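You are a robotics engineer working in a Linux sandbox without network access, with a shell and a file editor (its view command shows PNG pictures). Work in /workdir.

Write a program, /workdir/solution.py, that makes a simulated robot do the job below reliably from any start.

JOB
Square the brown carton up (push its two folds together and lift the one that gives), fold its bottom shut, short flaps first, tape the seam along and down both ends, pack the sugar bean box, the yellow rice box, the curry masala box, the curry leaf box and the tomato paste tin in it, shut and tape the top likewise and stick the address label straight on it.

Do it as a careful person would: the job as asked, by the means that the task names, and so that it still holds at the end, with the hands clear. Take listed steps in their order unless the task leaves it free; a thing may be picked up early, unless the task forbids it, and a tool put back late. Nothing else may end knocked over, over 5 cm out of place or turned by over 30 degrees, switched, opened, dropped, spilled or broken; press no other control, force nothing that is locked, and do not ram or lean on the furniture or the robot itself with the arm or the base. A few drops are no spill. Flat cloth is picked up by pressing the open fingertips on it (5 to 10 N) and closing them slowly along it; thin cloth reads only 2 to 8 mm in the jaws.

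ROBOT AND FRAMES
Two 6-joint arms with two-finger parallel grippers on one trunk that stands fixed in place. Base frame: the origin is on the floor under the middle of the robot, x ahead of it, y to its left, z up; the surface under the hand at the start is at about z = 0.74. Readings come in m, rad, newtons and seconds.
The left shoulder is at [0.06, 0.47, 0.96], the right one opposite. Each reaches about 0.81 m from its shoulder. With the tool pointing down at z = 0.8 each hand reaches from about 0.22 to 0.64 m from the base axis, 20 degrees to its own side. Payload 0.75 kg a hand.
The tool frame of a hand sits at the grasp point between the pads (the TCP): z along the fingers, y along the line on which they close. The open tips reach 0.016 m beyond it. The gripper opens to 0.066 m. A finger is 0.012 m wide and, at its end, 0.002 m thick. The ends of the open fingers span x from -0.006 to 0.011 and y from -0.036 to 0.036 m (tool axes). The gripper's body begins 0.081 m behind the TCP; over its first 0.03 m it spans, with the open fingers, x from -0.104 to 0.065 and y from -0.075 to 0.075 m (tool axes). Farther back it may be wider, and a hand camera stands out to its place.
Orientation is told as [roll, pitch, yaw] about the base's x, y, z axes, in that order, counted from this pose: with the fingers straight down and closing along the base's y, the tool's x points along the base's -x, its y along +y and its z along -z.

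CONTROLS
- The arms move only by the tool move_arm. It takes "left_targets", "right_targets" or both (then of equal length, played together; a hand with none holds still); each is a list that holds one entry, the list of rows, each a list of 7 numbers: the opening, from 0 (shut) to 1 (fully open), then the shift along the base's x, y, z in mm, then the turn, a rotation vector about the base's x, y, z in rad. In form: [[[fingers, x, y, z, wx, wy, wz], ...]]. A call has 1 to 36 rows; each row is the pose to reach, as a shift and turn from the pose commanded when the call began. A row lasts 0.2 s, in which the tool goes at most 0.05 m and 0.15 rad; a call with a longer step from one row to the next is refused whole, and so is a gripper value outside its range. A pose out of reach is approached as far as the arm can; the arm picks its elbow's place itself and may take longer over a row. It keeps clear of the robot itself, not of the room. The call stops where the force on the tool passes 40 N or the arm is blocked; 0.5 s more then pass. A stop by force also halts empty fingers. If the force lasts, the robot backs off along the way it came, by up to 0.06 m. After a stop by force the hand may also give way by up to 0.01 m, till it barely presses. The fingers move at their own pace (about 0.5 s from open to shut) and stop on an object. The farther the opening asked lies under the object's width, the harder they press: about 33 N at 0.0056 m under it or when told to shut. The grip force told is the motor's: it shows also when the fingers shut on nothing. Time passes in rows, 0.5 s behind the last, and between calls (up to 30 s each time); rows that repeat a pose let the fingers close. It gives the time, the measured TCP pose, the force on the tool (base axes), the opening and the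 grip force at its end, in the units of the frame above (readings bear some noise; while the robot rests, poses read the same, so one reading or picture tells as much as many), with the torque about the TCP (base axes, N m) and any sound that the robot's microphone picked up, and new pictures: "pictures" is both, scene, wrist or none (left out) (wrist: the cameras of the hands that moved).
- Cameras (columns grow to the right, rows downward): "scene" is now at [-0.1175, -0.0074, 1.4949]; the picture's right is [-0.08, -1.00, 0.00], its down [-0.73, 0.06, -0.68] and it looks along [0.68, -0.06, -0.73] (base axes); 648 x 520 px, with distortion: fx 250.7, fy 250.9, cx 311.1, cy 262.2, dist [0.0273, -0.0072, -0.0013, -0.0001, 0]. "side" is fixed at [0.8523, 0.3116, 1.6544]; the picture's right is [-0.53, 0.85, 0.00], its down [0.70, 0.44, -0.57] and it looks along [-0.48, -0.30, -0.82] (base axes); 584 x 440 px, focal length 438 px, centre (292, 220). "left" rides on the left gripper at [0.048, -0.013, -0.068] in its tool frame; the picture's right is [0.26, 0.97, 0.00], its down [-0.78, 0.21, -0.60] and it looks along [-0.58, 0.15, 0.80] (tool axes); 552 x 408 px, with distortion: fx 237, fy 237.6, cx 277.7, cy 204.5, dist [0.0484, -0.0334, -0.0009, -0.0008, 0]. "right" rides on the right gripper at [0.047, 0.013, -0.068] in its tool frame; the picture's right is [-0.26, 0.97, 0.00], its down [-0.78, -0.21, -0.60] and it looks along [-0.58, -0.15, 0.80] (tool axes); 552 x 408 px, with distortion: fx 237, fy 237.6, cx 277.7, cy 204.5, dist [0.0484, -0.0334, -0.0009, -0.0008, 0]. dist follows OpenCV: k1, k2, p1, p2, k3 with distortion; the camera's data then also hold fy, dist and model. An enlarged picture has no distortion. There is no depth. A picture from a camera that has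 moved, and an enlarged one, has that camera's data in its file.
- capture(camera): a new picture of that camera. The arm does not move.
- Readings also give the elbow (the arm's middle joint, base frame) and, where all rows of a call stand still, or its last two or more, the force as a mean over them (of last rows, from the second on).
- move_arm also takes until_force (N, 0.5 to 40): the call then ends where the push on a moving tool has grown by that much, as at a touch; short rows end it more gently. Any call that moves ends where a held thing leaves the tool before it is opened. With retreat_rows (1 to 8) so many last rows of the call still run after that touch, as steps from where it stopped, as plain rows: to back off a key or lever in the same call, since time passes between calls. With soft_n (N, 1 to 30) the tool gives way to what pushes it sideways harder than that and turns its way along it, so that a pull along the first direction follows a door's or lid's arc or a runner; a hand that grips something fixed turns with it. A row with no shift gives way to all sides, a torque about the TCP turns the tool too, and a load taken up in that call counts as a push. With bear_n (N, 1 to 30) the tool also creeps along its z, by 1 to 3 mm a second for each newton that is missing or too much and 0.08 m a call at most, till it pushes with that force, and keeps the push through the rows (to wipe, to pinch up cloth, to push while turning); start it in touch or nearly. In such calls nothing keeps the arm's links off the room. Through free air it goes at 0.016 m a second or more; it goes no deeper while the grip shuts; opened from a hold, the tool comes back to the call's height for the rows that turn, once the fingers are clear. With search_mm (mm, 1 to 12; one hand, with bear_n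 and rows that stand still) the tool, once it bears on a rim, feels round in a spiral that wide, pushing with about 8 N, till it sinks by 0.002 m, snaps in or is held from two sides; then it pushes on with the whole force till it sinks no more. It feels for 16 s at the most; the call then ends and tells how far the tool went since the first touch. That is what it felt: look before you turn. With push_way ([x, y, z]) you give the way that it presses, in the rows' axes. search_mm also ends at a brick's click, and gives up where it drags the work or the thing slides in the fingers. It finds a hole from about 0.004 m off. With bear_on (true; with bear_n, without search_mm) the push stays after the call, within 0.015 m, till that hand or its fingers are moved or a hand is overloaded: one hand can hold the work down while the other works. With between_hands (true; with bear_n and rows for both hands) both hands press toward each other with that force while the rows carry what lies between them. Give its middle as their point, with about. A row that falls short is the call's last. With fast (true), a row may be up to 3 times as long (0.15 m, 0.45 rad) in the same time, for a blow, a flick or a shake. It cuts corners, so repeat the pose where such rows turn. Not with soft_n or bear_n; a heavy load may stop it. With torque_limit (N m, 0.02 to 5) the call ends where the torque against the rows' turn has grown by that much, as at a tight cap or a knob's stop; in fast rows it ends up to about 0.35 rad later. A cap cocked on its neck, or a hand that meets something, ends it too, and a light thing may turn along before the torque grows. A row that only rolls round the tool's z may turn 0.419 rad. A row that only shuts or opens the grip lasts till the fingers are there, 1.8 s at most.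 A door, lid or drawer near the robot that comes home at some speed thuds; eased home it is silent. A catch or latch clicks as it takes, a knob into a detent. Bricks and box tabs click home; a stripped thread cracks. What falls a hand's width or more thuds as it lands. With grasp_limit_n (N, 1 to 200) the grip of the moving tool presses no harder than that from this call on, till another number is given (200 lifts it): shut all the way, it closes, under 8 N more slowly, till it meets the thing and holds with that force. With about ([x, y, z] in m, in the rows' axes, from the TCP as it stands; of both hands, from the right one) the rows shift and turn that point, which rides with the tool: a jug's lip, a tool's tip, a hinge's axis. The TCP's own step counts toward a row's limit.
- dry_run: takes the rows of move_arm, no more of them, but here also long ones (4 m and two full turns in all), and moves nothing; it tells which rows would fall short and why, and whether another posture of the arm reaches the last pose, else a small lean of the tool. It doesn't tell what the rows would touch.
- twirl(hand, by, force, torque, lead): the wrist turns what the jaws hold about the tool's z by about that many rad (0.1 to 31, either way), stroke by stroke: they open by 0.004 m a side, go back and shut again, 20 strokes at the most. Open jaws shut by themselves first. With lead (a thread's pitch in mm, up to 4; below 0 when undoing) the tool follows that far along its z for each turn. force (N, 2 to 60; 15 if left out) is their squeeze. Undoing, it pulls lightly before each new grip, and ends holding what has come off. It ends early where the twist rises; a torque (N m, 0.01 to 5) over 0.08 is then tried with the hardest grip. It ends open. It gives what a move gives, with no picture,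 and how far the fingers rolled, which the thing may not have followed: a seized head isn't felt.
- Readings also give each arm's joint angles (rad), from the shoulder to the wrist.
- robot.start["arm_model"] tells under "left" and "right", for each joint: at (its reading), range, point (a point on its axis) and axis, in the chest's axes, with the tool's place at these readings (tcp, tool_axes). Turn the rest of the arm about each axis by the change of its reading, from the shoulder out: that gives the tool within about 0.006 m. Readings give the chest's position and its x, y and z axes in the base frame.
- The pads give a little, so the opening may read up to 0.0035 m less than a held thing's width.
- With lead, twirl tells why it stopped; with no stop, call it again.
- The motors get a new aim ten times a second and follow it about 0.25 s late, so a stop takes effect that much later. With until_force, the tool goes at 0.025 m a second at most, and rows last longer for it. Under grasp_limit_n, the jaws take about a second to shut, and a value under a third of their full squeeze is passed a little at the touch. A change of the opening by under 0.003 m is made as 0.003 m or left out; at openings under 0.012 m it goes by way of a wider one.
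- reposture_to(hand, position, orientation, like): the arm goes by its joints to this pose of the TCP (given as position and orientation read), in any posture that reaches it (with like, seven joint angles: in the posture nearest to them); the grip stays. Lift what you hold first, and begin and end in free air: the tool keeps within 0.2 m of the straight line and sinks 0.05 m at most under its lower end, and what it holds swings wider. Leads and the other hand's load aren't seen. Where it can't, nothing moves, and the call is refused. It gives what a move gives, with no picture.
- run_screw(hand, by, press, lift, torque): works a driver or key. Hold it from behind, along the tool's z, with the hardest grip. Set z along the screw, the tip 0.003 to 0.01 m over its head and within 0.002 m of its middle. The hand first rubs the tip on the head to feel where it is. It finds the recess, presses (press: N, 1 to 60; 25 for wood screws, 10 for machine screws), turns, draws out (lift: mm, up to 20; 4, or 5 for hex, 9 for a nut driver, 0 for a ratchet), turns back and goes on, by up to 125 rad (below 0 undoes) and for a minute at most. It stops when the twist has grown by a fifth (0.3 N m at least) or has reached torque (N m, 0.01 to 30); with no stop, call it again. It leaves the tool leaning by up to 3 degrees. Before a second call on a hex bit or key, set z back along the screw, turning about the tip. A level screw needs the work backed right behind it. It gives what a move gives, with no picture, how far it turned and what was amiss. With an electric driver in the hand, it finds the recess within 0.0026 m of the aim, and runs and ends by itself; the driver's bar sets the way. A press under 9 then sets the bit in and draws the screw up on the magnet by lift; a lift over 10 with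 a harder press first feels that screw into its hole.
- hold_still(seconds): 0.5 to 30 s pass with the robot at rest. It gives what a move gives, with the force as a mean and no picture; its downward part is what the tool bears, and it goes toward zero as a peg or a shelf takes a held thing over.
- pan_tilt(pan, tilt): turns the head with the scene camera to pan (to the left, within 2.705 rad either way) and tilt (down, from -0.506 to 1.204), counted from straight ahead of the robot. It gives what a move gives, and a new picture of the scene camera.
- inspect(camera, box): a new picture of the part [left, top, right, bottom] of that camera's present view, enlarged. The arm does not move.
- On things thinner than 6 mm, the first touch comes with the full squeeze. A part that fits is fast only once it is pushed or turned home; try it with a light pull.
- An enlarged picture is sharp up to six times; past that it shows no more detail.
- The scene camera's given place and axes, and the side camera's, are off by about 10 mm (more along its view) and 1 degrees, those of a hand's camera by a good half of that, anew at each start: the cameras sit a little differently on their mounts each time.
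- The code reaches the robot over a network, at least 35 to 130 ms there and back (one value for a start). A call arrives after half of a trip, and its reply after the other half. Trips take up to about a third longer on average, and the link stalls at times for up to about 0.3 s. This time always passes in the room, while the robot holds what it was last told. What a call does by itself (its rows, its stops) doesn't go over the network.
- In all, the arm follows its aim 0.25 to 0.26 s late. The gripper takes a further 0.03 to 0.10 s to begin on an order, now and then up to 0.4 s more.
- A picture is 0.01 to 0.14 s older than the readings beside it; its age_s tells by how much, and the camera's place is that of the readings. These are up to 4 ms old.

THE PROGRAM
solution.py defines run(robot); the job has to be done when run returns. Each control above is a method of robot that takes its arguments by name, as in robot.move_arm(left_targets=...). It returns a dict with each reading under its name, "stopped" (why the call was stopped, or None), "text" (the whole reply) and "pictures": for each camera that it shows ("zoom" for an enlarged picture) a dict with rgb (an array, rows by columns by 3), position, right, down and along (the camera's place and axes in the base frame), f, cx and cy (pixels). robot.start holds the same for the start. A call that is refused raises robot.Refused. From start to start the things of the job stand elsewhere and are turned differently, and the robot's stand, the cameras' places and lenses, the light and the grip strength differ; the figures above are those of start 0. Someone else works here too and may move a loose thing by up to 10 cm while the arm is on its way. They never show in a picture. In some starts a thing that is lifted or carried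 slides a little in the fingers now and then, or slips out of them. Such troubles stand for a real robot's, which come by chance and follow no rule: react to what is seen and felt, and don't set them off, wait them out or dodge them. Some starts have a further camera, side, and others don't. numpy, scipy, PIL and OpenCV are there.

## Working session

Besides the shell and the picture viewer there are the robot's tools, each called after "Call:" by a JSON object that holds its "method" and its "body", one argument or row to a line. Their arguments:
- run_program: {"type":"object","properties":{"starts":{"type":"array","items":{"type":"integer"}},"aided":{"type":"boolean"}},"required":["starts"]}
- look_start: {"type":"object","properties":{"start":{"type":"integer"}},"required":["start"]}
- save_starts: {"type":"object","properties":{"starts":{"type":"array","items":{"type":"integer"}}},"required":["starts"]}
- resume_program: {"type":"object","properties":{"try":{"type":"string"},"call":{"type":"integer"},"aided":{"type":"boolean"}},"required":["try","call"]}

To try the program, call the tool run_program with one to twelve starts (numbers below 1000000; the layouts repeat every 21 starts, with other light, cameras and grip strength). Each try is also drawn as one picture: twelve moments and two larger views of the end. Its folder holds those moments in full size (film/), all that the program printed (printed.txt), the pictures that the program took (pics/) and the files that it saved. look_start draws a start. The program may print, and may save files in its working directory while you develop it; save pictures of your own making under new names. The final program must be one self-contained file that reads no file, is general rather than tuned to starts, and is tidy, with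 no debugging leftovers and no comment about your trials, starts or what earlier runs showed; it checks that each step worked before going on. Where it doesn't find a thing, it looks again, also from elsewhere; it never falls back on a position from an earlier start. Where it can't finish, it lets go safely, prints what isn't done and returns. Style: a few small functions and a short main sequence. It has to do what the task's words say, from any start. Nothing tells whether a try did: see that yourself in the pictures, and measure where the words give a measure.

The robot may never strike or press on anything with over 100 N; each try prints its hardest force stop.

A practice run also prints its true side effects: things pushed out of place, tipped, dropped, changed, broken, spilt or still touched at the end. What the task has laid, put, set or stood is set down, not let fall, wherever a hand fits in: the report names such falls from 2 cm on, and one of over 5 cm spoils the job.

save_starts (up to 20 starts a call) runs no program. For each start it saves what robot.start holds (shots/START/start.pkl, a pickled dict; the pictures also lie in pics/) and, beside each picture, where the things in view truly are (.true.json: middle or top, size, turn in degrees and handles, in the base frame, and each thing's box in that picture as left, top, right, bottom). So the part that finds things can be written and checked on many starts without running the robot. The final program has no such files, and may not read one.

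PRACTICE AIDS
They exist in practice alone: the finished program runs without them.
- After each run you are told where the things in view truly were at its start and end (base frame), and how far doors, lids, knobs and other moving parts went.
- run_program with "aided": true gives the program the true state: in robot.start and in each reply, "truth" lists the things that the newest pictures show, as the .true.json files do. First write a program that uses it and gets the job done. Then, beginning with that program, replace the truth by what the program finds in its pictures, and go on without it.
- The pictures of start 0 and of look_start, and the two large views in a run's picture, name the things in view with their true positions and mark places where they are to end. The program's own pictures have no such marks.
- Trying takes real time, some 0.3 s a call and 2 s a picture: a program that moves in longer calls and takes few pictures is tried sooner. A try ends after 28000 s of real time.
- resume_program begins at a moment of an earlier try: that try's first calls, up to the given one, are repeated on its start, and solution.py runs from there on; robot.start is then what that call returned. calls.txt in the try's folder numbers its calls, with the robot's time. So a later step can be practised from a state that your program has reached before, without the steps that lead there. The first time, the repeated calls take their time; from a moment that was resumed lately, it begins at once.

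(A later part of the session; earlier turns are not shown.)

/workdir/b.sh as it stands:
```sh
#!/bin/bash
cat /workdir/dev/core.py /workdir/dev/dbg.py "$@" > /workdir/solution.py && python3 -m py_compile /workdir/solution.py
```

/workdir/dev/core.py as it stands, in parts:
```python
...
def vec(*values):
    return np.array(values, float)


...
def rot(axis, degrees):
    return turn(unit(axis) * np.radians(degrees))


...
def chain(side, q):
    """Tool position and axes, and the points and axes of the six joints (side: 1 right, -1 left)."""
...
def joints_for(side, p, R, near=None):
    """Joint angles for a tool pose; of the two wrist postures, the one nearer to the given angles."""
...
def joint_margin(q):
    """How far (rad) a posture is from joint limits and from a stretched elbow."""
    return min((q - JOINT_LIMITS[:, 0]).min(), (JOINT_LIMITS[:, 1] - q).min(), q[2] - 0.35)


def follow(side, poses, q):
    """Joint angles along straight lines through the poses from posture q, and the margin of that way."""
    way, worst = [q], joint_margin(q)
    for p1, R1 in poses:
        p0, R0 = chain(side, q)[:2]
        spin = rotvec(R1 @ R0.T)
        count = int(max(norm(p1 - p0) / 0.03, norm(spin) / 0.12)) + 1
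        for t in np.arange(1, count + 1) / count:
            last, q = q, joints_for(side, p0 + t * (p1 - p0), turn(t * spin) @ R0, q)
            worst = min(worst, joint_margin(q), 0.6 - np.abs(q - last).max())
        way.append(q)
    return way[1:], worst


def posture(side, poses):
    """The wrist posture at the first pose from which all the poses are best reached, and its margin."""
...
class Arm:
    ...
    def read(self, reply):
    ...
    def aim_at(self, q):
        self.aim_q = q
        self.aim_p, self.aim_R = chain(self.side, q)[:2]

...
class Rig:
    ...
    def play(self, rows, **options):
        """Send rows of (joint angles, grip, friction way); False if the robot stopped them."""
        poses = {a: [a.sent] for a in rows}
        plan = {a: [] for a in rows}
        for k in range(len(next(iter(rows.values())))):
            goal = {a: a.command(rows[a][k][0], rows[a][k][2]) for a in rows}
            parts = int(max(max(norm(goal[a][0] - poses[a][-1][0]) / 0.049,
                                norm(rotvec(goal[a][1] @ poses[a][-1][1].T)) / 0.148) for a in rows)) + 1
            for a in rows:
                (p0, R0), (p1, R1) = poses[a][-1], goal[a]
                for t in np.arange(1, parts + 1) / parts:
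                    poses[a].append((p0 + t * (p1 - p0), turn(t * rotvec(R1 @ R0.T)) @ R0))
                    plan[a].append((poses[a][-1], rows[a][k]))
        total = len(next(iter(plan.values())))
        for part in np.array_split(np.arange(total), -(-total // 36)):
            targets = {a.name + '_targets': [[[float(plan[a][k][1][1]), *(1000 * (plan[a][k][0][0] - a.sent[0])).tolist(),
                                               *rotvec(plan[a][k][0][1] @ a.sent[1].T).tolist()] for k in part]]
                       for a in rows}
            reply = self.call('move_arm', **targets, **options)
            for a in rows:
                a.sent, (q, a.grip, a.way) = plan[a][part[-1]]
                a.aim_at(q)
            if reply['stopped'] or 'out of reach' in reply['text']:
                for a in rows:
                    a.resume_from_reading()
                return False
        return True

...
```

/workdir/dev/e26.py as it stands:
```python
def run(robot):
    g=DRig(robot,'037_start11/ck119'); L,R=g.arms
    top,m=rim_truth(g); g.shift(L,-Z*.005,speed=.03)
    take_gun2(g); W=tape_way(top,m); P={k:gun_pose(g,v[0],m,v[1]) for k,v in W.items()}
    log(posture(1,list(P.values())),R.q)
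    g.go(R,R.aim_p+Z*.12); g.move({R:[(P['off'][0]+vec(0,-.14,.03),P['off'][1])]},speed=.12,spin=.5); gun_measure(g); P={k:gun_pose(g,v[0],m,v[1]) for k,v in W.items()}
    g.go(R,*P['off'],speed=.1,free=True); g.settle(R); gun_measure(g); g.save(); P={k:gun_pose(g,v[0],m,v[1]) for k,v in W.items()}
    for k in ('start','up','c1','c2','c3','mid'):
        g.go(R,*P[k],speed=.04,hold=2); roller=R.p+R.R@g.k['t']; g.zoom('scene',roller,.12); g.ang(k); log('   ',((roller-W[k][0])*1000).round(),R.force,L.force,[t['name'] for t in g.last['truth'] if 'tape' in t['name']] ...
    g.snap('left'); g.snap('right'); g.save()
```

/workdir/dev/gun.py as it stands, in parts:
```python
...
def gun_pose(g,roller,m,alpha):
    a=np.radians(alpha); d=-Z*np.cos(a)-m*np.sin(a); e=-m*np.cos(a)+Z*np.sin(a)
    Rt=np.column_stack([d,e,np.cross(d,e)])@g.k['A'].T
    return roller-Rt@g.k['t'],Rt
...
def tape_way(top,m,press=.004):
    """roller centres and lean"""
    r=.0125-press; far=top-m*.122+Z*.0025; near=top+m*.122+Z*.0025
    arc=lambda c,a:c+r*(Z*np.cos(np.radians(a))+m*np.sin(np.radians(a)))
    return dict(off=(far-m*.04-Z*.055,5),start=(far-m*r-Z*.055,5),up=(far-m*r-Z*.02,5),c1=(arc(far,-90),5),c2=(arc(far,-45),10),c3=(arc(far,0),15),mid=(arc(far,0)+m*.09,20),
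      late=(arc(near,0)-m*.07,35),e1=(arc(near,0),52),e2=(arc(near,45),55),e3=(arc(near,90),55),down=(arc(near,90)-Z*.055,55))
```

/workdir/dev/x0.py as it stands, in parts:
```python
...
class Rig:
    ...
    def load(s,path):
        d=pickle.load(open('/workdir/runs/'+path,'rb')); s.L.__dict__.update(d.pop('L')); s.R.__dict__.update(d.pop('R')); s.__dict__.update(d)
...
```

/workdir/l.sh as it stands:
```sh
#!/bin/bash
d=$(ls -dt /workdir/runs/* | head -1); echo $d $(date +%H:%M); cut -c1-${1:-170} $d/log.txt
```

```bash
cd /workdir && python3 - <<'E'
import json,glob
for s in (0,1,9,11):
    for f in sorted(glob.glob(f'shots/{s}/pics/*.true.json')):
        print(s,f.split('/')[-1],[t['name'] for t in json.load(open(f))['things']])
E
ls runs | tail -15; ls runs/037_start11 runs/038*; ls pics | head
```

```text
0 000_left.true.json ['brown carton', 'sugar bean box', 'brown carton inside', 'yellow rice box', 'curry masala box', 'curry leaf box', 'tomato paste tin', 'address label', 'brown carton left wall', 'brown carton front bottom flap', 'brown carton left bottom flap', 'brown carton back wall', 'brown carton left top flap', 'brown carton front top flap', 'brown carton back bottom flap', 'brown carton back top flap']
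0 000_right.true.json ['brown carton', 'sugar bean box', 'brown carton inside', 'yellow rice box', 'curry masala box', 'curry leaf box', 'tomato paste tin', 'address label', 'brown carton left wall', 'brown carton front bottom flap', 'brown carton left bottom flap', 'brown carton back wall', 'brown carton left top flap', 'brown carton front top flap', 'brown carton back bottom flap', 'brown carton back top flap']
0 000_scene.true.json ['brown carton', 'sugar bean box', 'brown carton inside', 'yellow rice box', 'curry masala box', 'curry leaf box', 'tomato paste tin', 'address label', 'brown carton left wall', 'brown carton front bottom flap', 'brown carton left bottom flap', 'brown carton back wall', 'brown carton left top flap', 'brown carton front top flap', 'brown carton back bottom flap', 'brown carton back top flap']
0 000_side.true.json ['brown carton', 'sugar bean box', 'brown carton inside', 'yellow rice box', 'curry masala box', 'curry leaf box', 'tomato paste tin', 'address label', 'brown carton left wall', 'brown carton front bottom flap', 'brown carton left bottom flap', 'brown carton back wall', 'brown carton left top flap', 'brown carton front top flap', 'brown carton back bottom flap', 'brown carton back top flap']
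1 000_left.true.json ['brown carton', 'sugar bean box', 'brown carton inside', 'yellow rice box', 'curry masala box', 'curry leaf box', 'tomato paste tin', 'address label', 'brown carton back bottom flap', 'brown carton right bottom flap', 'brown carton left bottom flap', 'brown carton left wall', 'brown carton back wall', 'brown carton right wall', 'brown carton front bottom flap', 'brown carton left top flap']
1 000_right.true.json ['brown carton', 'sugar bean box', 'brown carton inside', 'yellow rice box', 'curry masala box', 'curry leaf box', 'tomato paste tin', 'address label', 'brown carton back bottom flap', 'brown carton right bottom flap', 'brown carton left bottom flap', 'brown carton left wall', 'brown carton back wall', 'brown carton right wall', 'brown carton front bottom flap', 'brown carton left top flap']
1 000_scene.true.json ['brown carton', 'sugar bean box', 'brown carton inside', 'yellow rice box', 'curry masala box', 'curry leaf box', 'tomato paste tin', 'address label', 'brown carton back bottom flap', 'brown carton right bottom flap', 'brown carton left bottom flap', 'brown carton left wall', 'brown carton back wall', 'brown carton right wall', 'brown carton front bottom flap', 'brown carton left top flap']
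1 000_side.true.json ['brown carton', 'sugar bean box', 'brown carton inside', 'yellow rice box', 'curry masala box', 'curry leaf box', 'tomato paste tin', 'address label', 'brown carton back bottom flap', 'brown carton right bottom flap', 'brown carton left bottom flap', 'brown carton left wall', 'brown carton back wall', 'brown carton right wall', 'brown carton front bottom flap', 'brown carton left top flap']
9 000_left.true.json ['sugar bean box', 'brown carton inside', 'yellow rice box', 'curry masala box', 'curry leaf box', 'tomato paste tin', 'address label', 'brown carton back bottom flap', 'brown carton front bottom flap', 'brown carton left bottom flap', 'brown carton back wall', 'brown carton left wall', 'brown carton back top flap', 'red tape gun', 'brown carton right top flap', 'brown carton front top flap']
9 000_right.true.json ['sugar bean box', 'brown carton inside', 'yellow rice box', 'curry masala box', 'curry leaf box', 'tomato paste tin', 'address label', 'brown carton back bottom flap', 'brown carton front bottom flap', 'brown carton left bottom flap', 'brown carton back wall', 'brown carton left wall', 'brown carton back top flap', 'red tape gun', 'brown carton right top flap', 'brown carton front top flap']
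9 000_scene.true.json ['sugar bean box', 'brown carton inside', 'yellow rice box', 'curry masala box', 'curry leaf box', 'tomato paste tin', 'address label', 'brown carton back bottom flap', 'brown carton front bottom flap', 'brown carton left bottom flap', 'brown carton back wall', 'brown carton left wall', 'brown carton back top flap', 'red tape gun', 'brown carton right top flap', 'brown carton front top flap']
9 000_side.true.json ['sugar bean box', 'brown carton inside', 'yellow rice box', 'curry masala box', 'curry leaf box', 'tomato paste tin', 'address label', 'brown carton back bottom flap', 'brown carton front bottom flap', 'brown carton left bottom flap', 'brown carton back wall', 'brown carton left wall', 'brown carton back top flap', 'red tape gun', 'brown carton right top flap', 'brown carton front top flap']
11 000_left.true.json ['brown carton', 'sugar bean box', 'brown carton inside', 'yellow rice box', 'curry masala box', 'curry leaf box', 'tomato paste tin', 'address label', 'brown carton back wall', 'brown carton back bottom flap', 'brown carton right bottom flap', 'brown carton back top flap', 'brown carton right top flap', 'brown carton front bottom flap', 'brown carton left wall', 'brown carton left bottom flap']
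11 000_right.true.json ['brown carton', 'sugar bean box', 'brown carton inside', 'yellow rice box', 'curry masala box', 'curry leaf box', 'tomato paste tin', 'address label', 'brown carton back wall', 'brown carton back bottom flap', 'brown carton right bottom flap', 'brown carton back top flap', 'brown carton right top flap', 'brown carton front bottom flap', 'brown carton left wall', 'brown carton left bottom flap']
11 000_scene.true.json ['brown carton', 'sugar bean box', 'brown carton inside', 'yellow rice box', 'curry masala box', 'curry leaf box', 'tomato paste tin', 'address label', 'brown carton back wall', 'brown carton back bottom flap', 'brown carton right bottom flap', 'brown carton back top flap', 'brown carton right top flap', 'brown carton front bottom flap', 'brown carton left wall', 'brown carton left bottom flap']
11 000_side.true.json ['brown carton', 'sugar bean box', 'brown carton inside', 'yellow rice box', 'curry masala box', 'curry leaf box', 'tomato paste tin', 'address label', 'brown carton back wall', 'brown carton back bottom flap', 'brown carton right bottom flap', 'brown carton back top flap', 'brown carton right top flap', 'brown carton front bottom flap', 'brown carton left wall', 'brown carton left bottom flap']
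026_start11
026_start2
026_start5
027_start11
028_start11
029_start11
030_start11
031_start11
032_start11
033_start11
034_start11
035_start11
036_start11
037_start11
038_start11
runs/037_start11:
calls.txt
ck100.pkl
ck119.pkl
ck90.pkl
film
film.png
log.txt
pics
printed.txt
solution.py

runs/038_start11:
calls.txt
film
film.png
log.txt
pics
printed.txt
solution.py
```

```bash
cd /workdir && ls runs/021*/pics runs/037_start11/pics | head -60; tail -5 runs/037_start11/log.txt; cat runs/038_start11/log.txt
```

```text
runs/021_start11/pics:
031_zoom.json
031_zoom.png
037_zoom.json
037_zoom.png
040_zoom.json
040_zoom.png
042_zoom.json
042_zoom.png
046_zoom.json
046_zoom.png
048_zoom.json
048_zoom.png
051_zoom.json
051_zoom.png
056_zoom.json
056_zoom.png
058_zoom.json
058_zoom.png
062_zoom.json
062_zoom.png
065_zoom.json
065_zoom.png
067_zoom.json
067_zoom.png
068_zoom.json
068_zoom.png

runs/037_start11/pics:
100_scene.json
100_scene.png
101_scene.json
101_scene.png
111_scene.json
111_scene.png
115_scene.json
115_scene.png
116_scene.json
116_scene.png
123_scene.json
123_scene.png
127_scene.json
127_scene.png
129_scene.json
129_scene.png
133_zoom.json
133_zoom.png
134_left.json
134_left.png
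136_scene.json
136_scene.png
138_scene.json
138_scene.png
140_scene.json
140_scene.png
142_scene.json
142_scene.png
144_scene.json
144_scene.png
145_zoom.json
[111] 0.012 [ 0.001 -0.001  0.023] [-0.8 -1.4 10. ] fbf=69.9 ftf=1.0 kbf=69.1 kw=92.3 lbf=89.3 ltf=-0.0 lw=87.7 rbf=94.0 ([0.308, -0.089, 0.876], -23.0, 90)
[113] 0.003 [ 0.001 -0.002  0.016] [ 0.1 -1.3 12. ] fbf=75.5 ftf=1.0 kbf=75.9 kw=92.3 lbf=89.4 ltf=-0.0 lw=87.7 rbf=94.0 ([0.308, -0.089, 0.876], -23.0, 90)
[115] -0.003 [ 0.001 -0.002  0.011] [-0.5 -1.3 12.4] fbf=80.1 ftf=1.0 kbf=81.0 kw=92.3 lbf=89.5 ltf=-0.0 lw=87.7 rbf=94.0 ([0.308, -0.089, 0.876], -23.0, 90)
[117] -0.009 [ 0.    -0.003  0.006] [-0.2 -1.4 11. ] fbf=85.6 ftf=1.0 kbf=87.0 kw=92.3 lbf=89.6 ltf=-0.0 lw=87.7 rbf=94.0 ([0.308, -0.089, 0.876], -23.0, 90)
checkpoint 119
box [ 0.344 -0.01   0.876] [-0.917  0.4   -0.   ]
```

View /workdir/runs/038_start11/film.png

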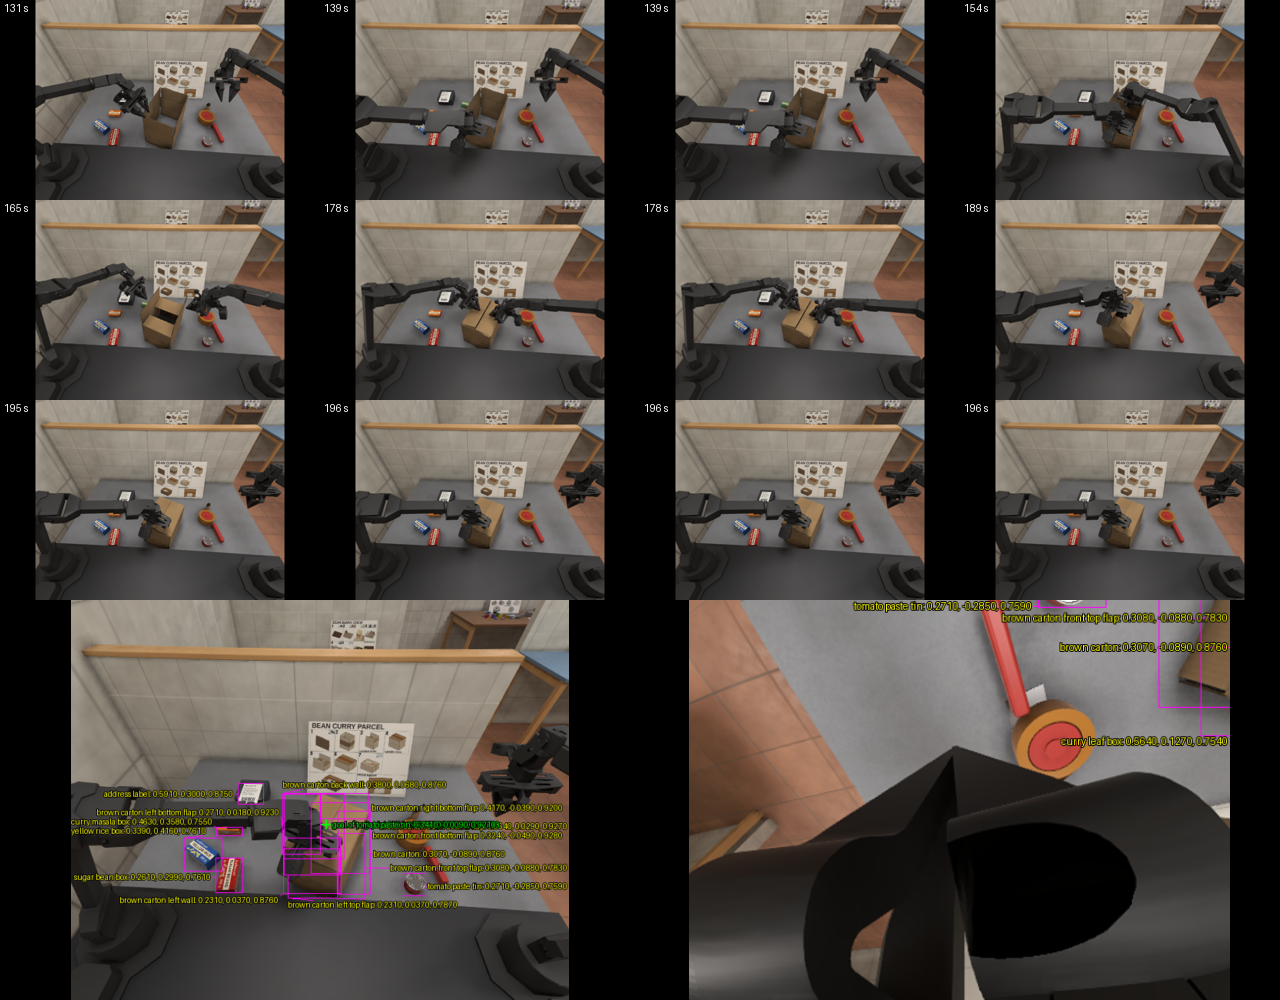

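```bash
cd /workdir && python3 mont.py 021 '031*,040*,048*,062*' 2 560; ls tmp | head -80; ls runs/01[5-9]*/pics | grep png | head -70 | tr '\n' ' '
```

```text
/workdir/runs/021_start11 4
ana1.py
ana2.py
ana3.py
ana4.py
ana5.py
cal.pkl
cal1.py
cal2.py
cal3.py
g1.py
lay.py
log.txt
m.png
m1.png
mask_left.png
mask_right.png
r1.py
r2.py
r3.py
r4.py
side.png
t1.py
v1.py
049_zoom.png 051_zoom.png 053_zoom.png 056_zoom.png 060_zoom.png 062_zoom.png 065_zoom.png 068_zoom.png 071_zoom.png 000_left.png 000_right.png 000_scene.png 000_side.png 003_scene.png 006_right.png 007_zoom.png 010_right.png 011_zoom.png 015_right.png 016_zoom.png 019_right.png 020_zoom.png 024_right.png 025_zoom.png 029_right.png 030_zoom.png 033_right.png 034_zoom.png 000_left.png 000_right.png 000_scene.png 000_side.png 003_scene.png 004_scene.png 010_zoom.png 013_zoom.png 016_zoom.png 022_scene.png 028_zoom.png 031_zoom.png 034_zoom.png 040_scene.png 046_zoom.png 050_zoom.png 052_zoom.png 059_scene.png 065_zoom.png 069_zoom.png 071_zoom.png 000_left.png 000_right.png 000_scene.png 000_side.png 003_scene.png 010_scene.png 015_zoom.png 016_zoom.png 017_left.png 019_left.png 022_left.png 
```

View /workdir/tmp/m.png

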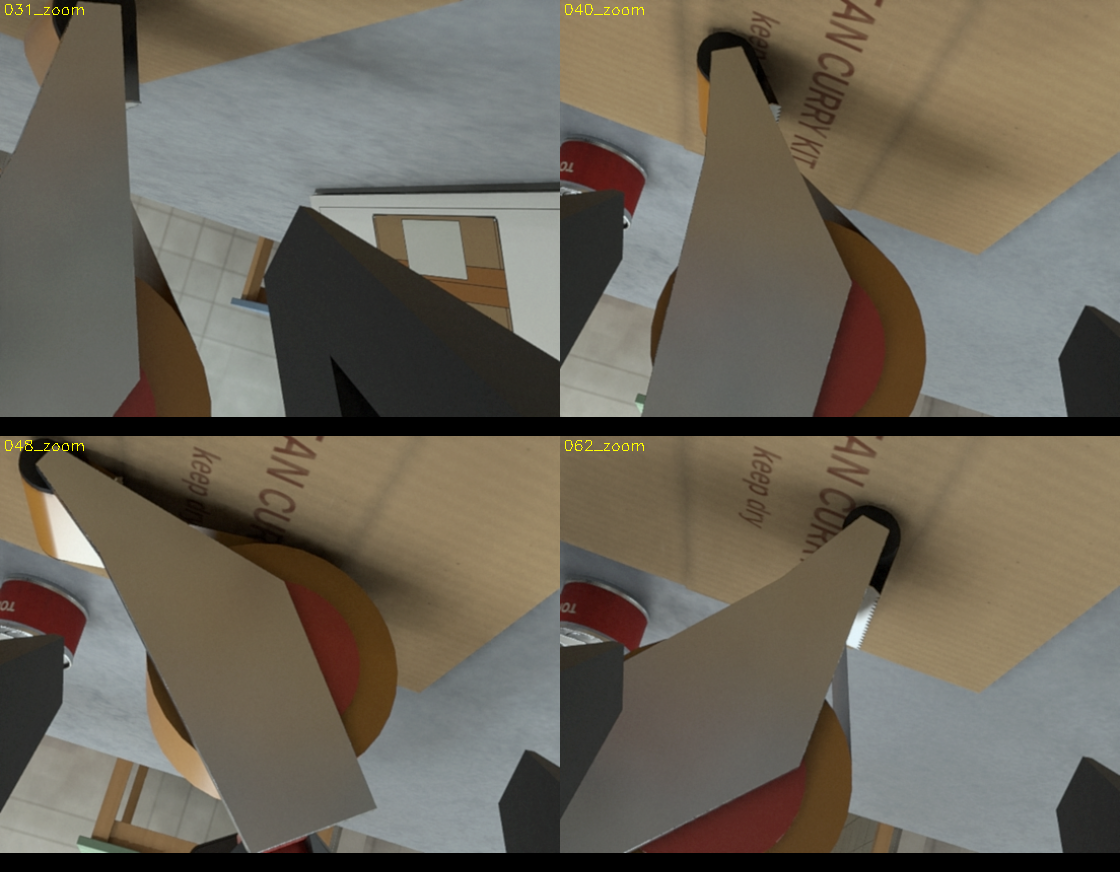

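```bash
cd /workdir && python3 - <<'E'
s=open('dev/core.py').read()
s=s.replace("            worst = min(worst, joint_margin(q), 0.6 - np.abs(q - last).max())\n","            worst = min(worst, joint_margin(q), max(0.6 - np.abs(q - last).max(), 0.03))\n")
s=s.replace("""                a.sent, (q, a.grip, a.way) = plan[a][part[-1]]
                a.aim_at(q)
""","""                a.sent, (q, a.grip, a.way) = plan[a][part[-1]]
                a.aim_at(joints_for(a.side, *chain(a.side, q)[:2], a.q))
""")
open('dev/core.py','w').write(s)
E
./b.sh dev/gun.py dev/box.py dev/job.py dev/e26.py
```

```text
(no output)
```

Call:
{"method": "resume_program", "body": {
  "try": "037_start11",
  "call": 119,
  "aided": true
}}

```text
start 11: the program ran to its end; ended at 231 s after 33 calls; force stops 0; side effects: pk carton back bottom is still touched; pk carton front bottom is still touched; pk gun is still touched; picture: runs/039_start11/film.png
truly, at the start (base frame, m): brown carton middle [0.376, 0.075, 0.742], turned -90.0 degrees; sugar bean box middle [0.261, 0.299, 0.761], turned -174.0 degrees; brown carton inside top [0.331, 0.075, 0.828], turned -90.0 degrees; yellow rice box middle [0.339, 0.416, 0.761], turned -121.0 degrees; curry masala box middle [0.463, 0.358, 0.755], turned 91.0 degrees; curry leaf box middle [0.564, 0.127, 0.754], turned -107.0 degrees; tomato paste tin middle [0.271, -0.285, 0.759], turned -90.0 degrees; address label middle [0.591, 0.3, 0.815], turned -90.0 degrees; brown carton back wall middle [0.376, -0.095, 0.752], turned to 178.0 degrees (shut 90.0, open 0.0); brown carton back bottom flap middle [0.282, -0.095, 0.752], turned to 0.0 degrees (shut 90.0, open 0.0); brown carton right bottom flap middle [0.286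, -0.13, 0.745], turned to -0.0 degrees (shut 90.0, open 0.0); brown carton back top flap middle [0.47, -0.095, 0.752], turned to 0.0 degrees (shut 90.0, open 0.0); brown carton right top flap middle [0.466, -0.13, 0.745], turned to -0.0 degrees (shut 90.0, open 0.0); brown carton front bottom flap middle [0.282, 0.075, 0.742], turned to 0.0 degrees (shut 90.0, open 0.0); brown carton left wall middle [0.376, 0.11, 0.749], turned to 2.0 degrees (shut 90.0, open 0.0); brown carton left bottom flap middle [0.286, 0.11, 0.749], turned to 0.0 degrees (shut 90.0, open 0.0)
truly, at the end (base frame, m): brown carton middle [0.308, -0.089, 0.876], turned -23.0 degrees; sugar bean box middle [0.261, 0.299, 0.761], turned -174.0 degrees; brown carton inside top [0.341, -0.009, 0.921], turned -23.0 degrees; yellow rice box middle [0.339, 0.416, 0.761], turned -121.0 degrees; curry masala box middle [0.463, 0.358, 0.755], turned 91.0 degrees; tomato paste tin middle [0.271, -0.285, 0.759], turned -90.0 degrees; address label middle [0.591, 0.3, 0.815], turned -90.0 degrees; brown carton left bottom flap middle [0.271, 0.018, 0.923], turned to 90.3 degrees (shut 90.0, open 0.0); red tape gun middle [0.375, -0.026, 1.092], turned -23.0 degrees; brown carton left wall middle [0.232, 0.037, 0.876], turned to 87.7 degrees (shut 90.0, open 0.0); brown carton front bottom flap middle [0.324, -0.049, 0.927], turned to 89.5 degrees (shut 90.0, open 0.0); brown carton back bottom flap middle [0.364, 0.029, 0.927], turned to 90.3 degrees (shut 90.0, open 0.0); brown carton back wall middle [0.38, 0.068, 0.876], turned to 92.3 degrees (shut 90.0, open 0.0); brown carton left top flap middle [0.232, 0.037, 0.787], turned to -0.0 degrees (shut 90.0, open 0.0); brown carton right bottom flap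 middle [0.417, -0.039, 0.92], turned to 94.0 degrees (shut 90.0, open 0.0); brown carton front top flap middle [0.308, -0.088, 0.783], turned to 1.2 degrees (shut 90.0, open 0.0)
truly, parts that move: brown carton back wall turns from 90 (shut) to 0 (open) degrees: 178 at the start, 92.3 to 178 on the way, 92.3 at the end; brown carton back bottom flap turns from 90 (shut) to 0 (open) degrees: 0 at the start, 0 to 90.3 on the way, 90.3 at the end; brown carton right bottom flap turns from 90 (shut) to 0 (open) degrees: -0 at the start, -0 to 94 on the way, 94 at the end; brown carton back top flap turns from 90 (shut) to 0 (open) degrees: 0 at the start, 0 to 0 on the way, 0 at the end; brown carton right top flap turns from 90 (shut) to 0 (open) degrees: -0 at the start, -0 to -0 on the way, -0 at the end; brown carton front bottom flap turns from 90 (shut) to 0 (open) degrees: 0 at the start, 0 to 89.5 on the way, 89.5 at the end; brown carton left wall turns from 90 (shut) to 0 (open) degrees: 2 at the start, 2 to 87.7 on the way, 87.7 at the end; brown carton left bottom flap turns from 90 (shut) to 0 (open) degrees: 0 at the start, 0 to 90.3 on the way, 90.3 at the end
```

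```bash
cd /workdir && ./l.sh 220; python3 mont.py last '*zoom*,*left,*right' 3 500
```

```text
/workdir/runs/039_start11 01:24
box [ 0.344 -0.01   0.876] [-0.917  0.4   -0.   ]
[129] shut r p[ 0.38  -0.356  0.763] dp[ 0 -1  0] dR[-0.5 -0.1  1.1] f[3 2 0] w0.022 q[ 0.4  0.3  2.5 -2.5  0.2  2.7]
pivot [ 8.5291 -0.0008  0.0018  0.0002] 0.0007
(array([0.5887, 0.3363, 1.3728, 0.6682, 0.6746, 2.1428]), np.float64(-0.8618233837904015)) [ 0.404  -0.0955  2.4261 -0.3792  0.3467  0.5422]
pivot [11.0451  0.0017 -0.0029  0.0063] 0.0003
pivot [11.3291  0.0011 -0.0034  0.0061] 0.0008
checkpoint 138
[140] start fbf=89.1 kbf=90.3 kw=92.3 lbf=90.2 ltf=-0.0 lw=87.7 rbf=94.0 ([0.307, -0.089, 0.876], -23.0, 90)
    [-1. -2. -7.] [ 8.2  4.3 -3.5] [-3.5  0.  18.5] ['red tape gun']
[142] up fbf=89.1 kbf=90.3 kw=92.3 lbf=90.2 ltf=-0.0 lw=87.7 rbf=94.0 ([0.307, -0.089, 0.876], -23.0, 90)
    [ 1. -0. -4.] [ 0.9  0.  -8.6] [-2.7  0.1 15.9] ['red tape gun']
[144] c1 fbf=89.1 kbf=90.3 kw=92.3 lbf=90.2 ltf=-0.0 lw=87.7 rbf=94.0 ([0.307, -0.089, 0.876], -23.0, 90)
    [-0. -1. -4.] [-1.5 -0.8 -6.8] [-3.2 -0.1 17.9] ['red tape gun']
[146] c2 fbf=89.1 kbf=90.3 kw=92.3 lbf=90.2 ltf=-0.0 lw=87.7 rbf=94.0 ([0.307, -0.089, 0.876], -23.0, 90)
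    [-1. -2. -5.] [ 6.5  3.6 -2.3] [-2.8  1.2 16.8] ['red tape gun']
[148] c3 fbf=89.1 kbf=90.3 kw=92.3 lbf=90.2 ltf=-0.0 lw=87.7 rbf=94.0 ([0.307, -0.089, 0.876], -23.0, 90)
    [ 2. -1. -4.] [ 7.   5.1 -0.2] [-2.2  1.1 16.6] ['red tape gun']
[150] mid fbf=89.5 kbf=90.3 kw=92.3 lbf=90.3 ltf=-0.0 lw=87.7 rbf=94.0 ([0.308, -0.089, 0.876], -23.0, 90)
    [2. 1. 2.] [3.7 6.8 0.1] [-2.5  1.2 16.4] ['red tape gun']
checkpoint 152
/workdir/runs/039_start11 9
```

View /workdir/tmp/m.png

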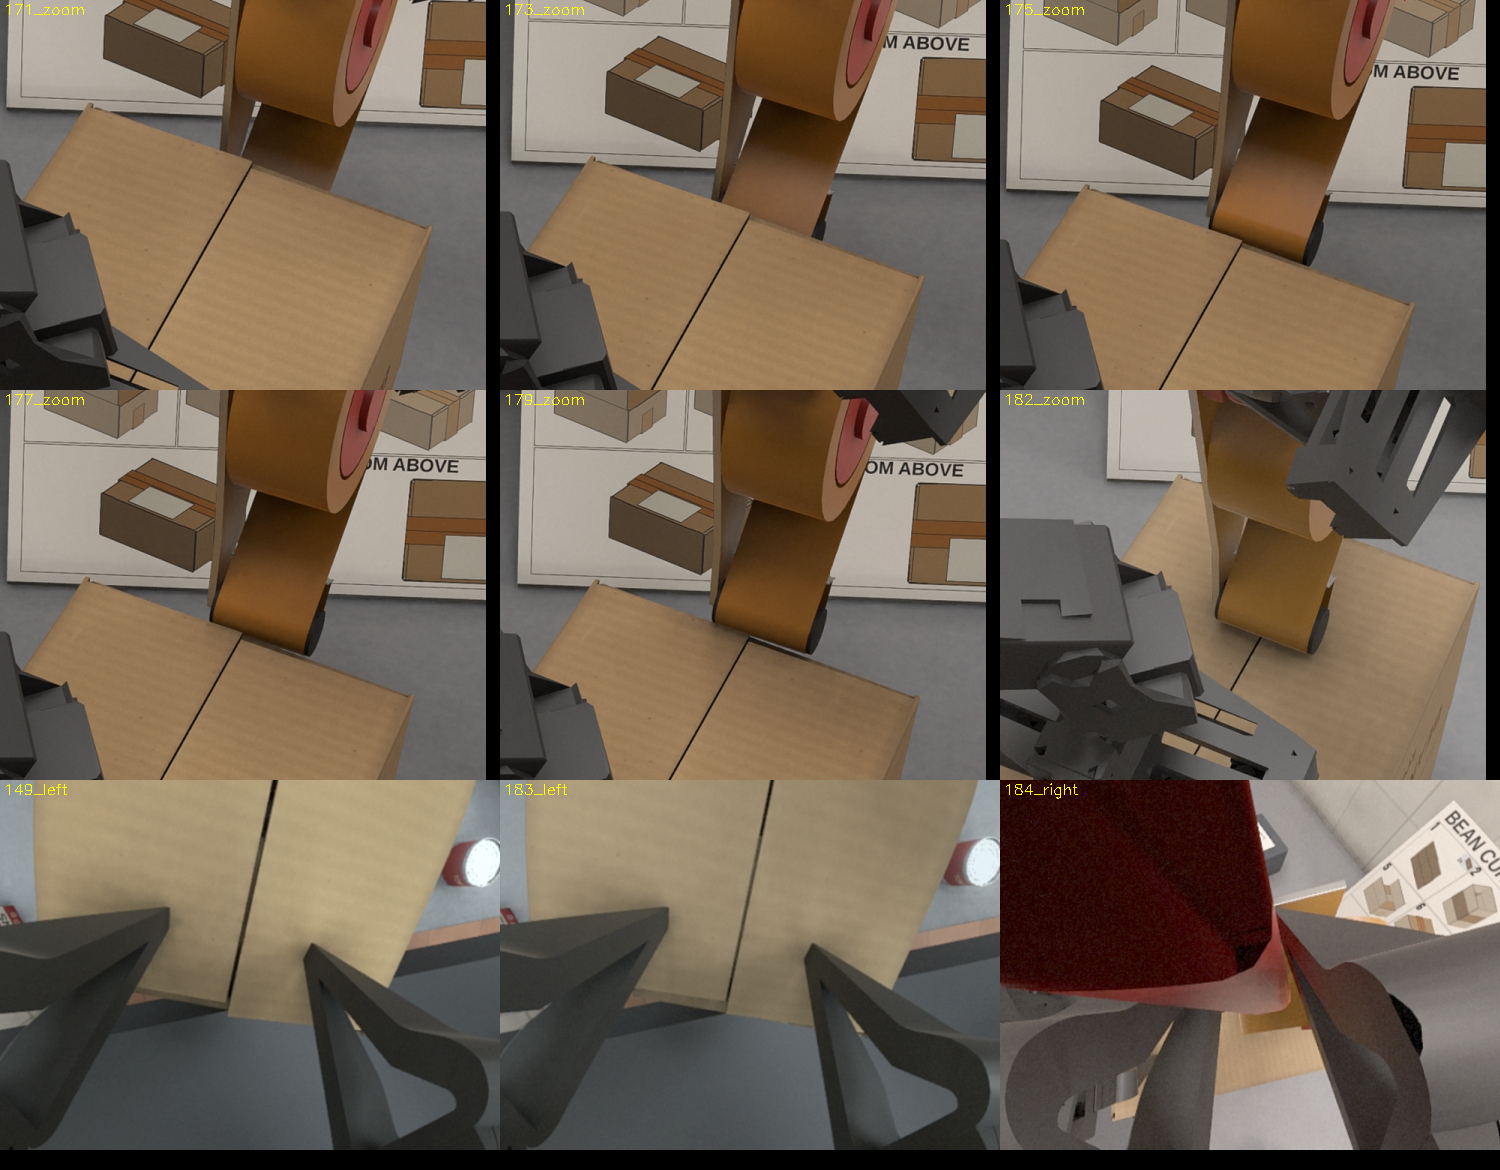

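```bash
cd /workdir && cat > tmp/r5.py <<'E'
import pickle
for f in ('core','fake','gun'): exec(open(f'/workdir/dev/{f}.py').read())
np.set_printoptions(precision=2,suppress=True,linewidth=200)
d=pickle.load(open('runs/039_start11/ck138.pkl','rb'))
class G: k=d['k']
print(G.k['A'],G.k['t'])
for cx,cy in ((.344,-.01),(.39,-.04)):
 for z in (.926,.844):
  for hd in (0,10,23,35,50,70,90):
    top=vec(cx,cy,z); m=rot(Z,-hd)@-X
    W=tape_way(top,m); P=[gun_pose(G,v[0],m,v[1]) for v in W.values()]
    q,mg=posture(1,P); way,_=follow(1,P,q)
    print(cx,z,hd,round(mg,2),way[0],way[6],way[-1])
E
python3 tmp/r5.py
```

```text
[[-0.77 -0.02 -0.63]
 [-0.02  1.   -0.01]
 [ 0.63  0.   -0.77]] [-0.15 -0.04  0.12]
0.344 0.926 0 -1.07 [0.59 0.8  0.55 0.7  1.24 2.06] [0.9  0.11 1.48 0.49 0.72 2.06] [ 1.84  0.04  2.14 -1.64  0.79  4.12]
0.344 0.926 10 -0.97 [0.58 0.56 0.98 0.68 0.99 2.06] [0.97 0.08 1.51 0.2  0.63 2.42] [ 1.85  0.24  1.86 -1.48  0.95  4.02]
0.344 0.926 23 -0.82 [0.58 0.35 1.32 0.59 0.75 2.21] [ 1.06  0.08  1.52 -0.23  0.63  2.97] [ 1.82  0.5   1.44 -1.32  1.15  3.87]
0.344 0.926 35 -0.63 [0.61 0.19 1.55 0.4  0.57 2.49] [ 1.14  0.11  1.47 -0.55  0.76  3.39] [ 1.76  0.81  0.89 -1.22  1.36  3.68]
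0.344 0.926 50 -0.15 [ 0.69  0.02  1.77  3.02 -0.47  0.02] [ 1.23  0.19  1.36  2.37 -1.    0.58] [ 1.68  1.18  0.2   1.93 -1.65  0.3 ]
0.344 0.926 70 -0.15 [ 0.89 -0.12  1.93 -0.77  0.7  -2.21] [ 1.3   0.37  1.1  -0.89  1.36 -2.32] [ 1.55  1.21  0.2  -1.23  1.84 -2.74]
0.344 0.926 90 -0.15 [ 1.15 -0.12  1.93 -0.92  1.15 -1.73] [ 1.32  0.66  0.62 -0.96  1.76 -2.26] [ 1.42  1.23  0.2  -1.23  2.03 -2.65]
0.344 0.844 0 -1.45 [0.59 0.76 0.89 0.8  1.01 1.83] [0.9  0.14 1.7  0.7  0.5  1.8 ] [ 1.84  0.24  2.22 -1.9   0.85  4.5 ]
0.344 0.844 10 -1.26 [0.58 0.59 1.2  0.82 0.8  1.84] [0.97 0.12 1.74 0.33 0.37 2.28] [ 1.85  0.4   1.94 -1.65  0.94  4.31]
0.344 0.844 23 -1.04 [0.58 0.41 1.5  0.8  0.56 1.95] [ 1.06  0.12  1.74 -0.38  0.38  3.13] [ 1.82  0.63  1.52 -1.42  1.1   4.09]
0.344 0.844 35 -0.86 [0.61 0.27 1.73 0.66 0.35 2.2 ] [ 1.14  0.15  1.7  -0.76  0.55  3.65] [ 1.76  0.9   1.   -1.27  1.3   3.87]
0.344 0.844 50 -0.15 [ 0.69  0.12  1.94  2.87 -0.21  0.18] [ 1.23  0.23  1.59  2.22 -0.82  0.83] [ 1.68  1.31  0.2   1.94 -1.6   0.41]
0.344 0.844 70 -0.15 [ 0.89 -0.01  2.11 -1.1   0.53 -1.82] [ 1.3   0.38  1.36 -0.95  1.2  -2.1 ] [ 1.55  1.32  0.2  -1.21  1.8  -2.64]
0.344 0.844 90 -0.15 [ 1.15 -0.01  2.11 -1.05  1.   -1.46] [ 1.32  0.6   1.01 -0.93  1.57 -1.99] [ 1.42  1.32  0.2  -1.19  2.   -2.55]
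0.39 0.926 0 -1.12 [0.5  0.99 0.2  0.72 1.41 2.1 ] [0.76 0.14 1.44 0.6  0.8  1.9 ] [ 1.71 -0.08  2.28 -1.76  0.69  4.17]
0.39 0.926 10 -1.02 [0.48 0.69 0.75 0.69 1.12 2.05] [0.83 0.1  1.49 0.38 0.68 2.2 ] [ 1.74  0.12  2.03 -1.57  0.85  4.07]
0.39 0.926 23 -0.89 [0.48 0.44 1.17 0.64 0.85 2.13] [ 0.92  0.08  1.52 -0.04  0.62  2.73] [ 1.73  0.38  1.64 -1.38  1.05  3.94]
0.39 0.926 35 -0.73 [0.49 0.27 1.44 0.51 0.65 2.33] [ 1.    0.09  1.49 -0.41  0.69  3.2 ] [ 1.69  0.65  1.18 -1.26  1.25  3.78]
0.39 0.926 50 -0.64 [0.55 0.09 1.69 0.11 0.48 2.86] [ 1.1   0.16  1.4  -0.7   0.9   3.61] [ 1.61  1.17  0.2  -1.2   1.59  3.4 ]
0.39 0.926 70 -0.15 [ 0.72 -0.08  1.89 -0.65  0.6  -2.42] [ 1.18  0.32  1.18 -0.86  1.25 -2.38] [ 1.49  1.2   0.2  -1.23  1.78 -2.77]
0.39 0.926 90 -0.15 [ 0.97 -0.13  1.94 -0.91  1.02 -1.85] [ 1.21  0.56  0.79 -0.93  1.64 -2.26] [ 1.35  1.22  0.2  -1.23  1.98 -2.68]
0.39 0.844 0 -1.56 [0.5  0.91 0.62 0.78 1.16 1.86] [0.76 0.17 1.67 0.81 0.6  1.63] [ 1.71  0.15  2.37 -2.08  0.8   4.61]
0.39 0.844 10 -1.37 [0.48 0.69 1.02 0.81 0.92 1.83] [0.83 0.14 1.72 0.57 0.44 1.97] [ 1.74  0.31  2.11 -1.79  0.88  4.42]
0.39 0.844 23 -1.14 [0.48 0.49 1.37 0.81 0.67 1.89] [ 0.92  0.12  1.74 -0.07  0.35  2.76] [ 1.73  0.52  1.71 -1.51  1.03  4.19]
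0.39 0.844 35 -0.93 [0.49 0.34 1.62 0.75 0.45 2.05] [ 1.    0.14  1.72 -0.62  0.46  3.44] [ 1.69  0.76  1.27 -1.33  1.2   3.98]
0.39 0.844 50 -0.89 [0.55 0.17 1.86 0.24 0.23 2.73] [ 1.1   0.2   1.63 -0.88  0.71  3.87] [ 1.61  1.3   0.2  -1.2   1.54  3.53]
0.39 0.844 70 -0.15 [ 0.72  0.02  2.07 -1.03  0.41 -1.99] [ 1.18  0.34  1.43 -0.95  1.09 -2.15] [ 1.49  1.31  0.2  -1.21  1.75 -2.67]
0.39 0.844 90 -0.15 [ 0.97 -0.02  2.12 -1.09  0.86 -1.55] [ 1.21  0.53  1.11 -0.94  1.46 -2.02] [ 1.35  1.32  0.2  -1.2   1.94 -2.58]
```

```bash
cd /workdir && for r in 017 018 019; do echo == $r; sed -n '/^def run/,$p' runs/${r}_*/solution.py | cut -c1-200; cut -c1-170 runs/${r}_*/log.txt | head -40; done
```

```text
== 017
def run(robot):
    g=DRig(robot); L,R=g.arms; park(g); g.snap('scene')
    look=lambda tag:(g.zoom('scene',R.p+R.R@g.k['t']*.4,.22),gun_state(g,tag))
    for beta,at,flip in ((0,.035,1),(28,.045,1),(42,.0,1),(42,.04,-1)):
        g.snap('scene'); take_gun(g,beta,at,flip); look(f'{beta} {flip} shut')
        g.call('hold_still',seconds=1); log(R.force)
        g.shift(R,Z*.05,speed=.05,hold=3); look('lift'); g.show('',R)
        g.call('hold_still',seconds=3); look('wait')
        g.shift(R,-Z*.05,speed=.05); g.go(R,grip=1,hold=3); g.shift(R,Z*.12); g.anchor(R,vec(.33,-.42,1.05),DOWN)
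[7] at r p[ 0.369 -0.358  0.762] dp[-2 -1 -1] dR[ 0.1  0.3 -0. ] f[2 1 2] w0.0661 q[0.3 0.4 2.2 0.  0.6 0.2]
[8] shut r p[ 0.368 -0.358  0.76 ] dp[-2 -1 -3] dR[-0.1  0.4 -0.3] f[0 0 9] w0.022 q[0.3 0.4 2.2 0.  0.6 0.2]
0 1 shut handle [-5. -0. -0.] centre [88. 17.  0.] tilt 0 f [0. 0. 9.] w 0.022
[1.1 1.3 8.2]
lift handle [1. 0. 9.] centre [ 89.  20. -18.] tilt 17 f [-1. -0. -7.] w 0.0217
[12]  r p[ 0.367 -0.358  0.81 ] dp[-3 -1 -3] dR[-0.1  0.5  0.3] f[-1  0 -7] w0.0217 q[0.3 0.2 2.2 0.  0.7 0.2]
wait handle [ 1. -0. 10.] centre [ 90.  20. -19.] tilt 18 f [ 0.  1. -9.] w 0.0217
[22] at r p[ 0.382 -0.357  0.762] dp[ 1 -1 -1] dR[-0.2  0.3 -0.2] f[-3  0  2] w0.0661 q[ 0.4  0.3  2.5 -2.7  0.2  2.8]
[23] shut r p[ 0.384 -0.356  0.762] dp[ 2  0 -1] dR[ 0.2 -0.1 -0.6] f[ 0 -2  3] w0.0224 q[ 0.4  0.3  2.5 -2.7  0.2  2.9]
28 1 shut handle [-3.  8.  0.] centre [90. 25.  0.] tilt 0 f [ 0. -2.  3.] w 0.0224
[ 0.3 -1.5  5.5]
lift handle [-4.  1.  3.] centre [88. 23. -5.] tilt 6 f [ 2. -0. -5.] w 0.0217
[27]  r p[ 0.378 -0.358  0.809] dp[-3 -2 -4] dR[-0.5  0.5  0.3] f[ 2  0 -5] w0.0217 q[ 0.4  0.1  2.5 -1.1  0.1  1.3]
wait handle [-5.  1.  3.] centre [88. 23. -5.] tilt 6 f [ 2. -1. -5.] w 0.0217
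[37] at r p[ 0.341 -0.354  0.771] dp[7 0 8] dR[ 1.9 -1.5 -2.1] f[-3 -7 24] w0.0651 q[ 0.5  0.4  2.8  0.3 -0.8  0. ]
[38] shut r p[ 0.336 -0.354  0.763] dp[3 0 0] dR[ 0.4 -0.1 -0.6] f[-2 -4  8] w0.022 q[ 0.5  0.4  2.7  0.3 -0.8  0. ]
42 1 shut handle [-6. 14.  0.] centre [88. 29. -0.] tilt 0 f [-2. -4.  8.] w 0.022
[-4.6 -3.6  9.2]
lift handle [-2. 12.  4.] centre [ 89.  34. -18.] tilt 15 f [ 4.  2. -9.] w 0.0217
[42]  r p[ 0.333 -0.355  0.812] dp[-1 -1 -1] dR[-0.5  0.4 -0.1] f[ 4  2 -9] w0.0217 q[ 0.5  0.1  2.8  0.4 -0.5 -0.2]
wait handle [-1. 12.  5.] centre [ 88.  34. -18.] tilt 15 f [ 2.  1. -8.] w 0.0217
[52] at r p[ 0.362 -0.332  0.761] dp[-2 -1 -2] dR[-0.2  0.4  0.1] f[-2 -2  4] w0.0661 q[ 0.5  0.4  2.6 -2.9  0.6 -0. ]
[53] shut r p[ 0.363 -0.332  0.76 ] dp[-1 -1 -3] dR[ 0.1  0.3 -0.7] f[-3 -3  3] w0.022 q[ 0.5  0.4  2.6 -2.9  0.7 -0. ]
42 -1 shut handle [-4. 11.  0.] centre [88. 32. -0.] tilt 0 f [-3. -3.  3.] w 0.022
[-2.5 -1.5  3.1]
lift handle [-1.  8.  8.] centre [91. 30. -5.] tilt 8 f [  3.   1. -10.] w 0.0217
[57]  r p[ 0.361 -0.333  0.81 ] dp[-3 -2 -3] dR[-0.5  0.7  0. ] f[  3   1 -10] w0.0217 q[ 0.5  0.2  2.7 -2.8  0.4 -0.2]
wait handle [-1.  8.  8.] centre [91. 30. -5.] tilt 8 f [ 3.  1. -9.] w 0.0217
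== 018
def run(robot):
    g=DRig(robot); L,R=g.arms; park(g); g.snap('scene')
    take_gun(g,28,.045,1)
    R.load=(3.5,R.R.T@(g.k['A'][:,0]*0)+g.k['A']@vec(.07,.015,0))
    g.shift(R,Z*.15,speed=.08,hold=2); g.snap('scene'); gun_state(g,'lift')
    g.call('hold_still',seconds=1); log(R.force,g.last['right_torque'])
    D=rot(g.k['A'][:,1],6); g.k['A']=D@g.k['A']; g.k['t']=D@g.k['t']; gun_state(g,'corr')
    m=-X; top=.7535; y=-.12
    p,Rt=gun_pose(g,vec(.46,y,top+.0125+.06),m,20)
    g.go(R,p,Rt,by_joints=True,spin=.5,free=True); g.show('up',R)
    g.anchor(L,vec(.40,.16,.86),tool(-Y-.45*Z,X)); 
    def look(tag):
        c=R.p+R.R@g.k['t']; g.zoom('scene',c+Z*.03,.13); g.snap('left',[176,40,376,188]) ; gun_state(g,f'[{g.n}] {tag} roller {c.round(3)} dp{((R.p-R.aim_p)*1000).round()}')
    look('air'); g.snap('left'); g.save()
[6] at r p[ 0.379 -0.356  0.763] dp[-1 -1  0] dR[-0.1  0.2 -0.4] f[-3 -1  2] w0.0661 q[ 0.4  0.3  2.5 -2.5  0.2  2.7]
[7] shut r p[ 0.38  -0.356  0.762] dp[ 0 -1 -1] dR[ 0.1  0.2 -0.9] f[-2 -1  2] w0.022 q[ 0.4  0.3  2.5 -2.5  0.2  2.7]
lift handle [-5.  1.  7.] centre [87. 20. -7.] tilt 9 f [ 1.  0. -9.] w 0.0217
[ 1.8  0.7 -8. ] [-0.09, 0.12, 0.05]
corr handle [-6.  0.  1.] centre [87. 20. -3.] tilt 9 f [ 2.  1. -8.] w 0.0217
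[11] up r p[ 0.428 -0.113  1.01 ] dp[-1 -1 -4] dR[-0.3  0.5  0. ] f[-5 -4 -4] w0.0217 q[0.5 0.2 1.8 1.2 0.7 1.1]
[14] air roller [ 0.458 -0.12   0.822] dp[-1.  0. -3.] handle [ -4. -11.  -7.] centre [90.  7. -9.] tilt 89 f [-4. -3. -4.] w 0.0217
checkpoint 15
== 019
def run(robot):
    g=DRig(robot,'018_start11/ck15'); L,R=g.arms
    m=-X; top=.7535; y=-.12
    g.shift(L,Z*.1); g.anchor(L,*cam_pose(g,L,vec(.39,y,.79),-Y-.35*Z,.3))
    def look(tag,sc=True):
        c=R.p+R.R@g.k['t']
        if sc: g.zoom('scene',c+Z*.01+X*.03,.13)
        hand_zoom(g,L,c+Z*.02+X*.03,.09) ; gun_state(g,f'[{g.n}] {tag} roller {c.round(3)} dp{((R.p-R.aim_p)*1000).round()}')
    to=lambda x,h,a,**k: g.go(R,*gun_pose(g,vec(x,y,top+.0125+h),m,a),**{'speed':.04,'spin':.3,**k})
    to(.46,.01,20,free=True); look('near',0)
    to(.46,0,20); look('0',0)
    to(.46,-.008,20); look('-8'); g.save()
    to(.42,-.008,20); look('42')
    to(.34,-.008,20); look('34'); g.save()
    to(.34,-.008,0); look('a0',0)
    to(.34,-.008,-20); look('a-20',0)
    to(.34,-.008,-35); look('a-35')
    to(.34,.03,-35); look('up'); g.save()
```

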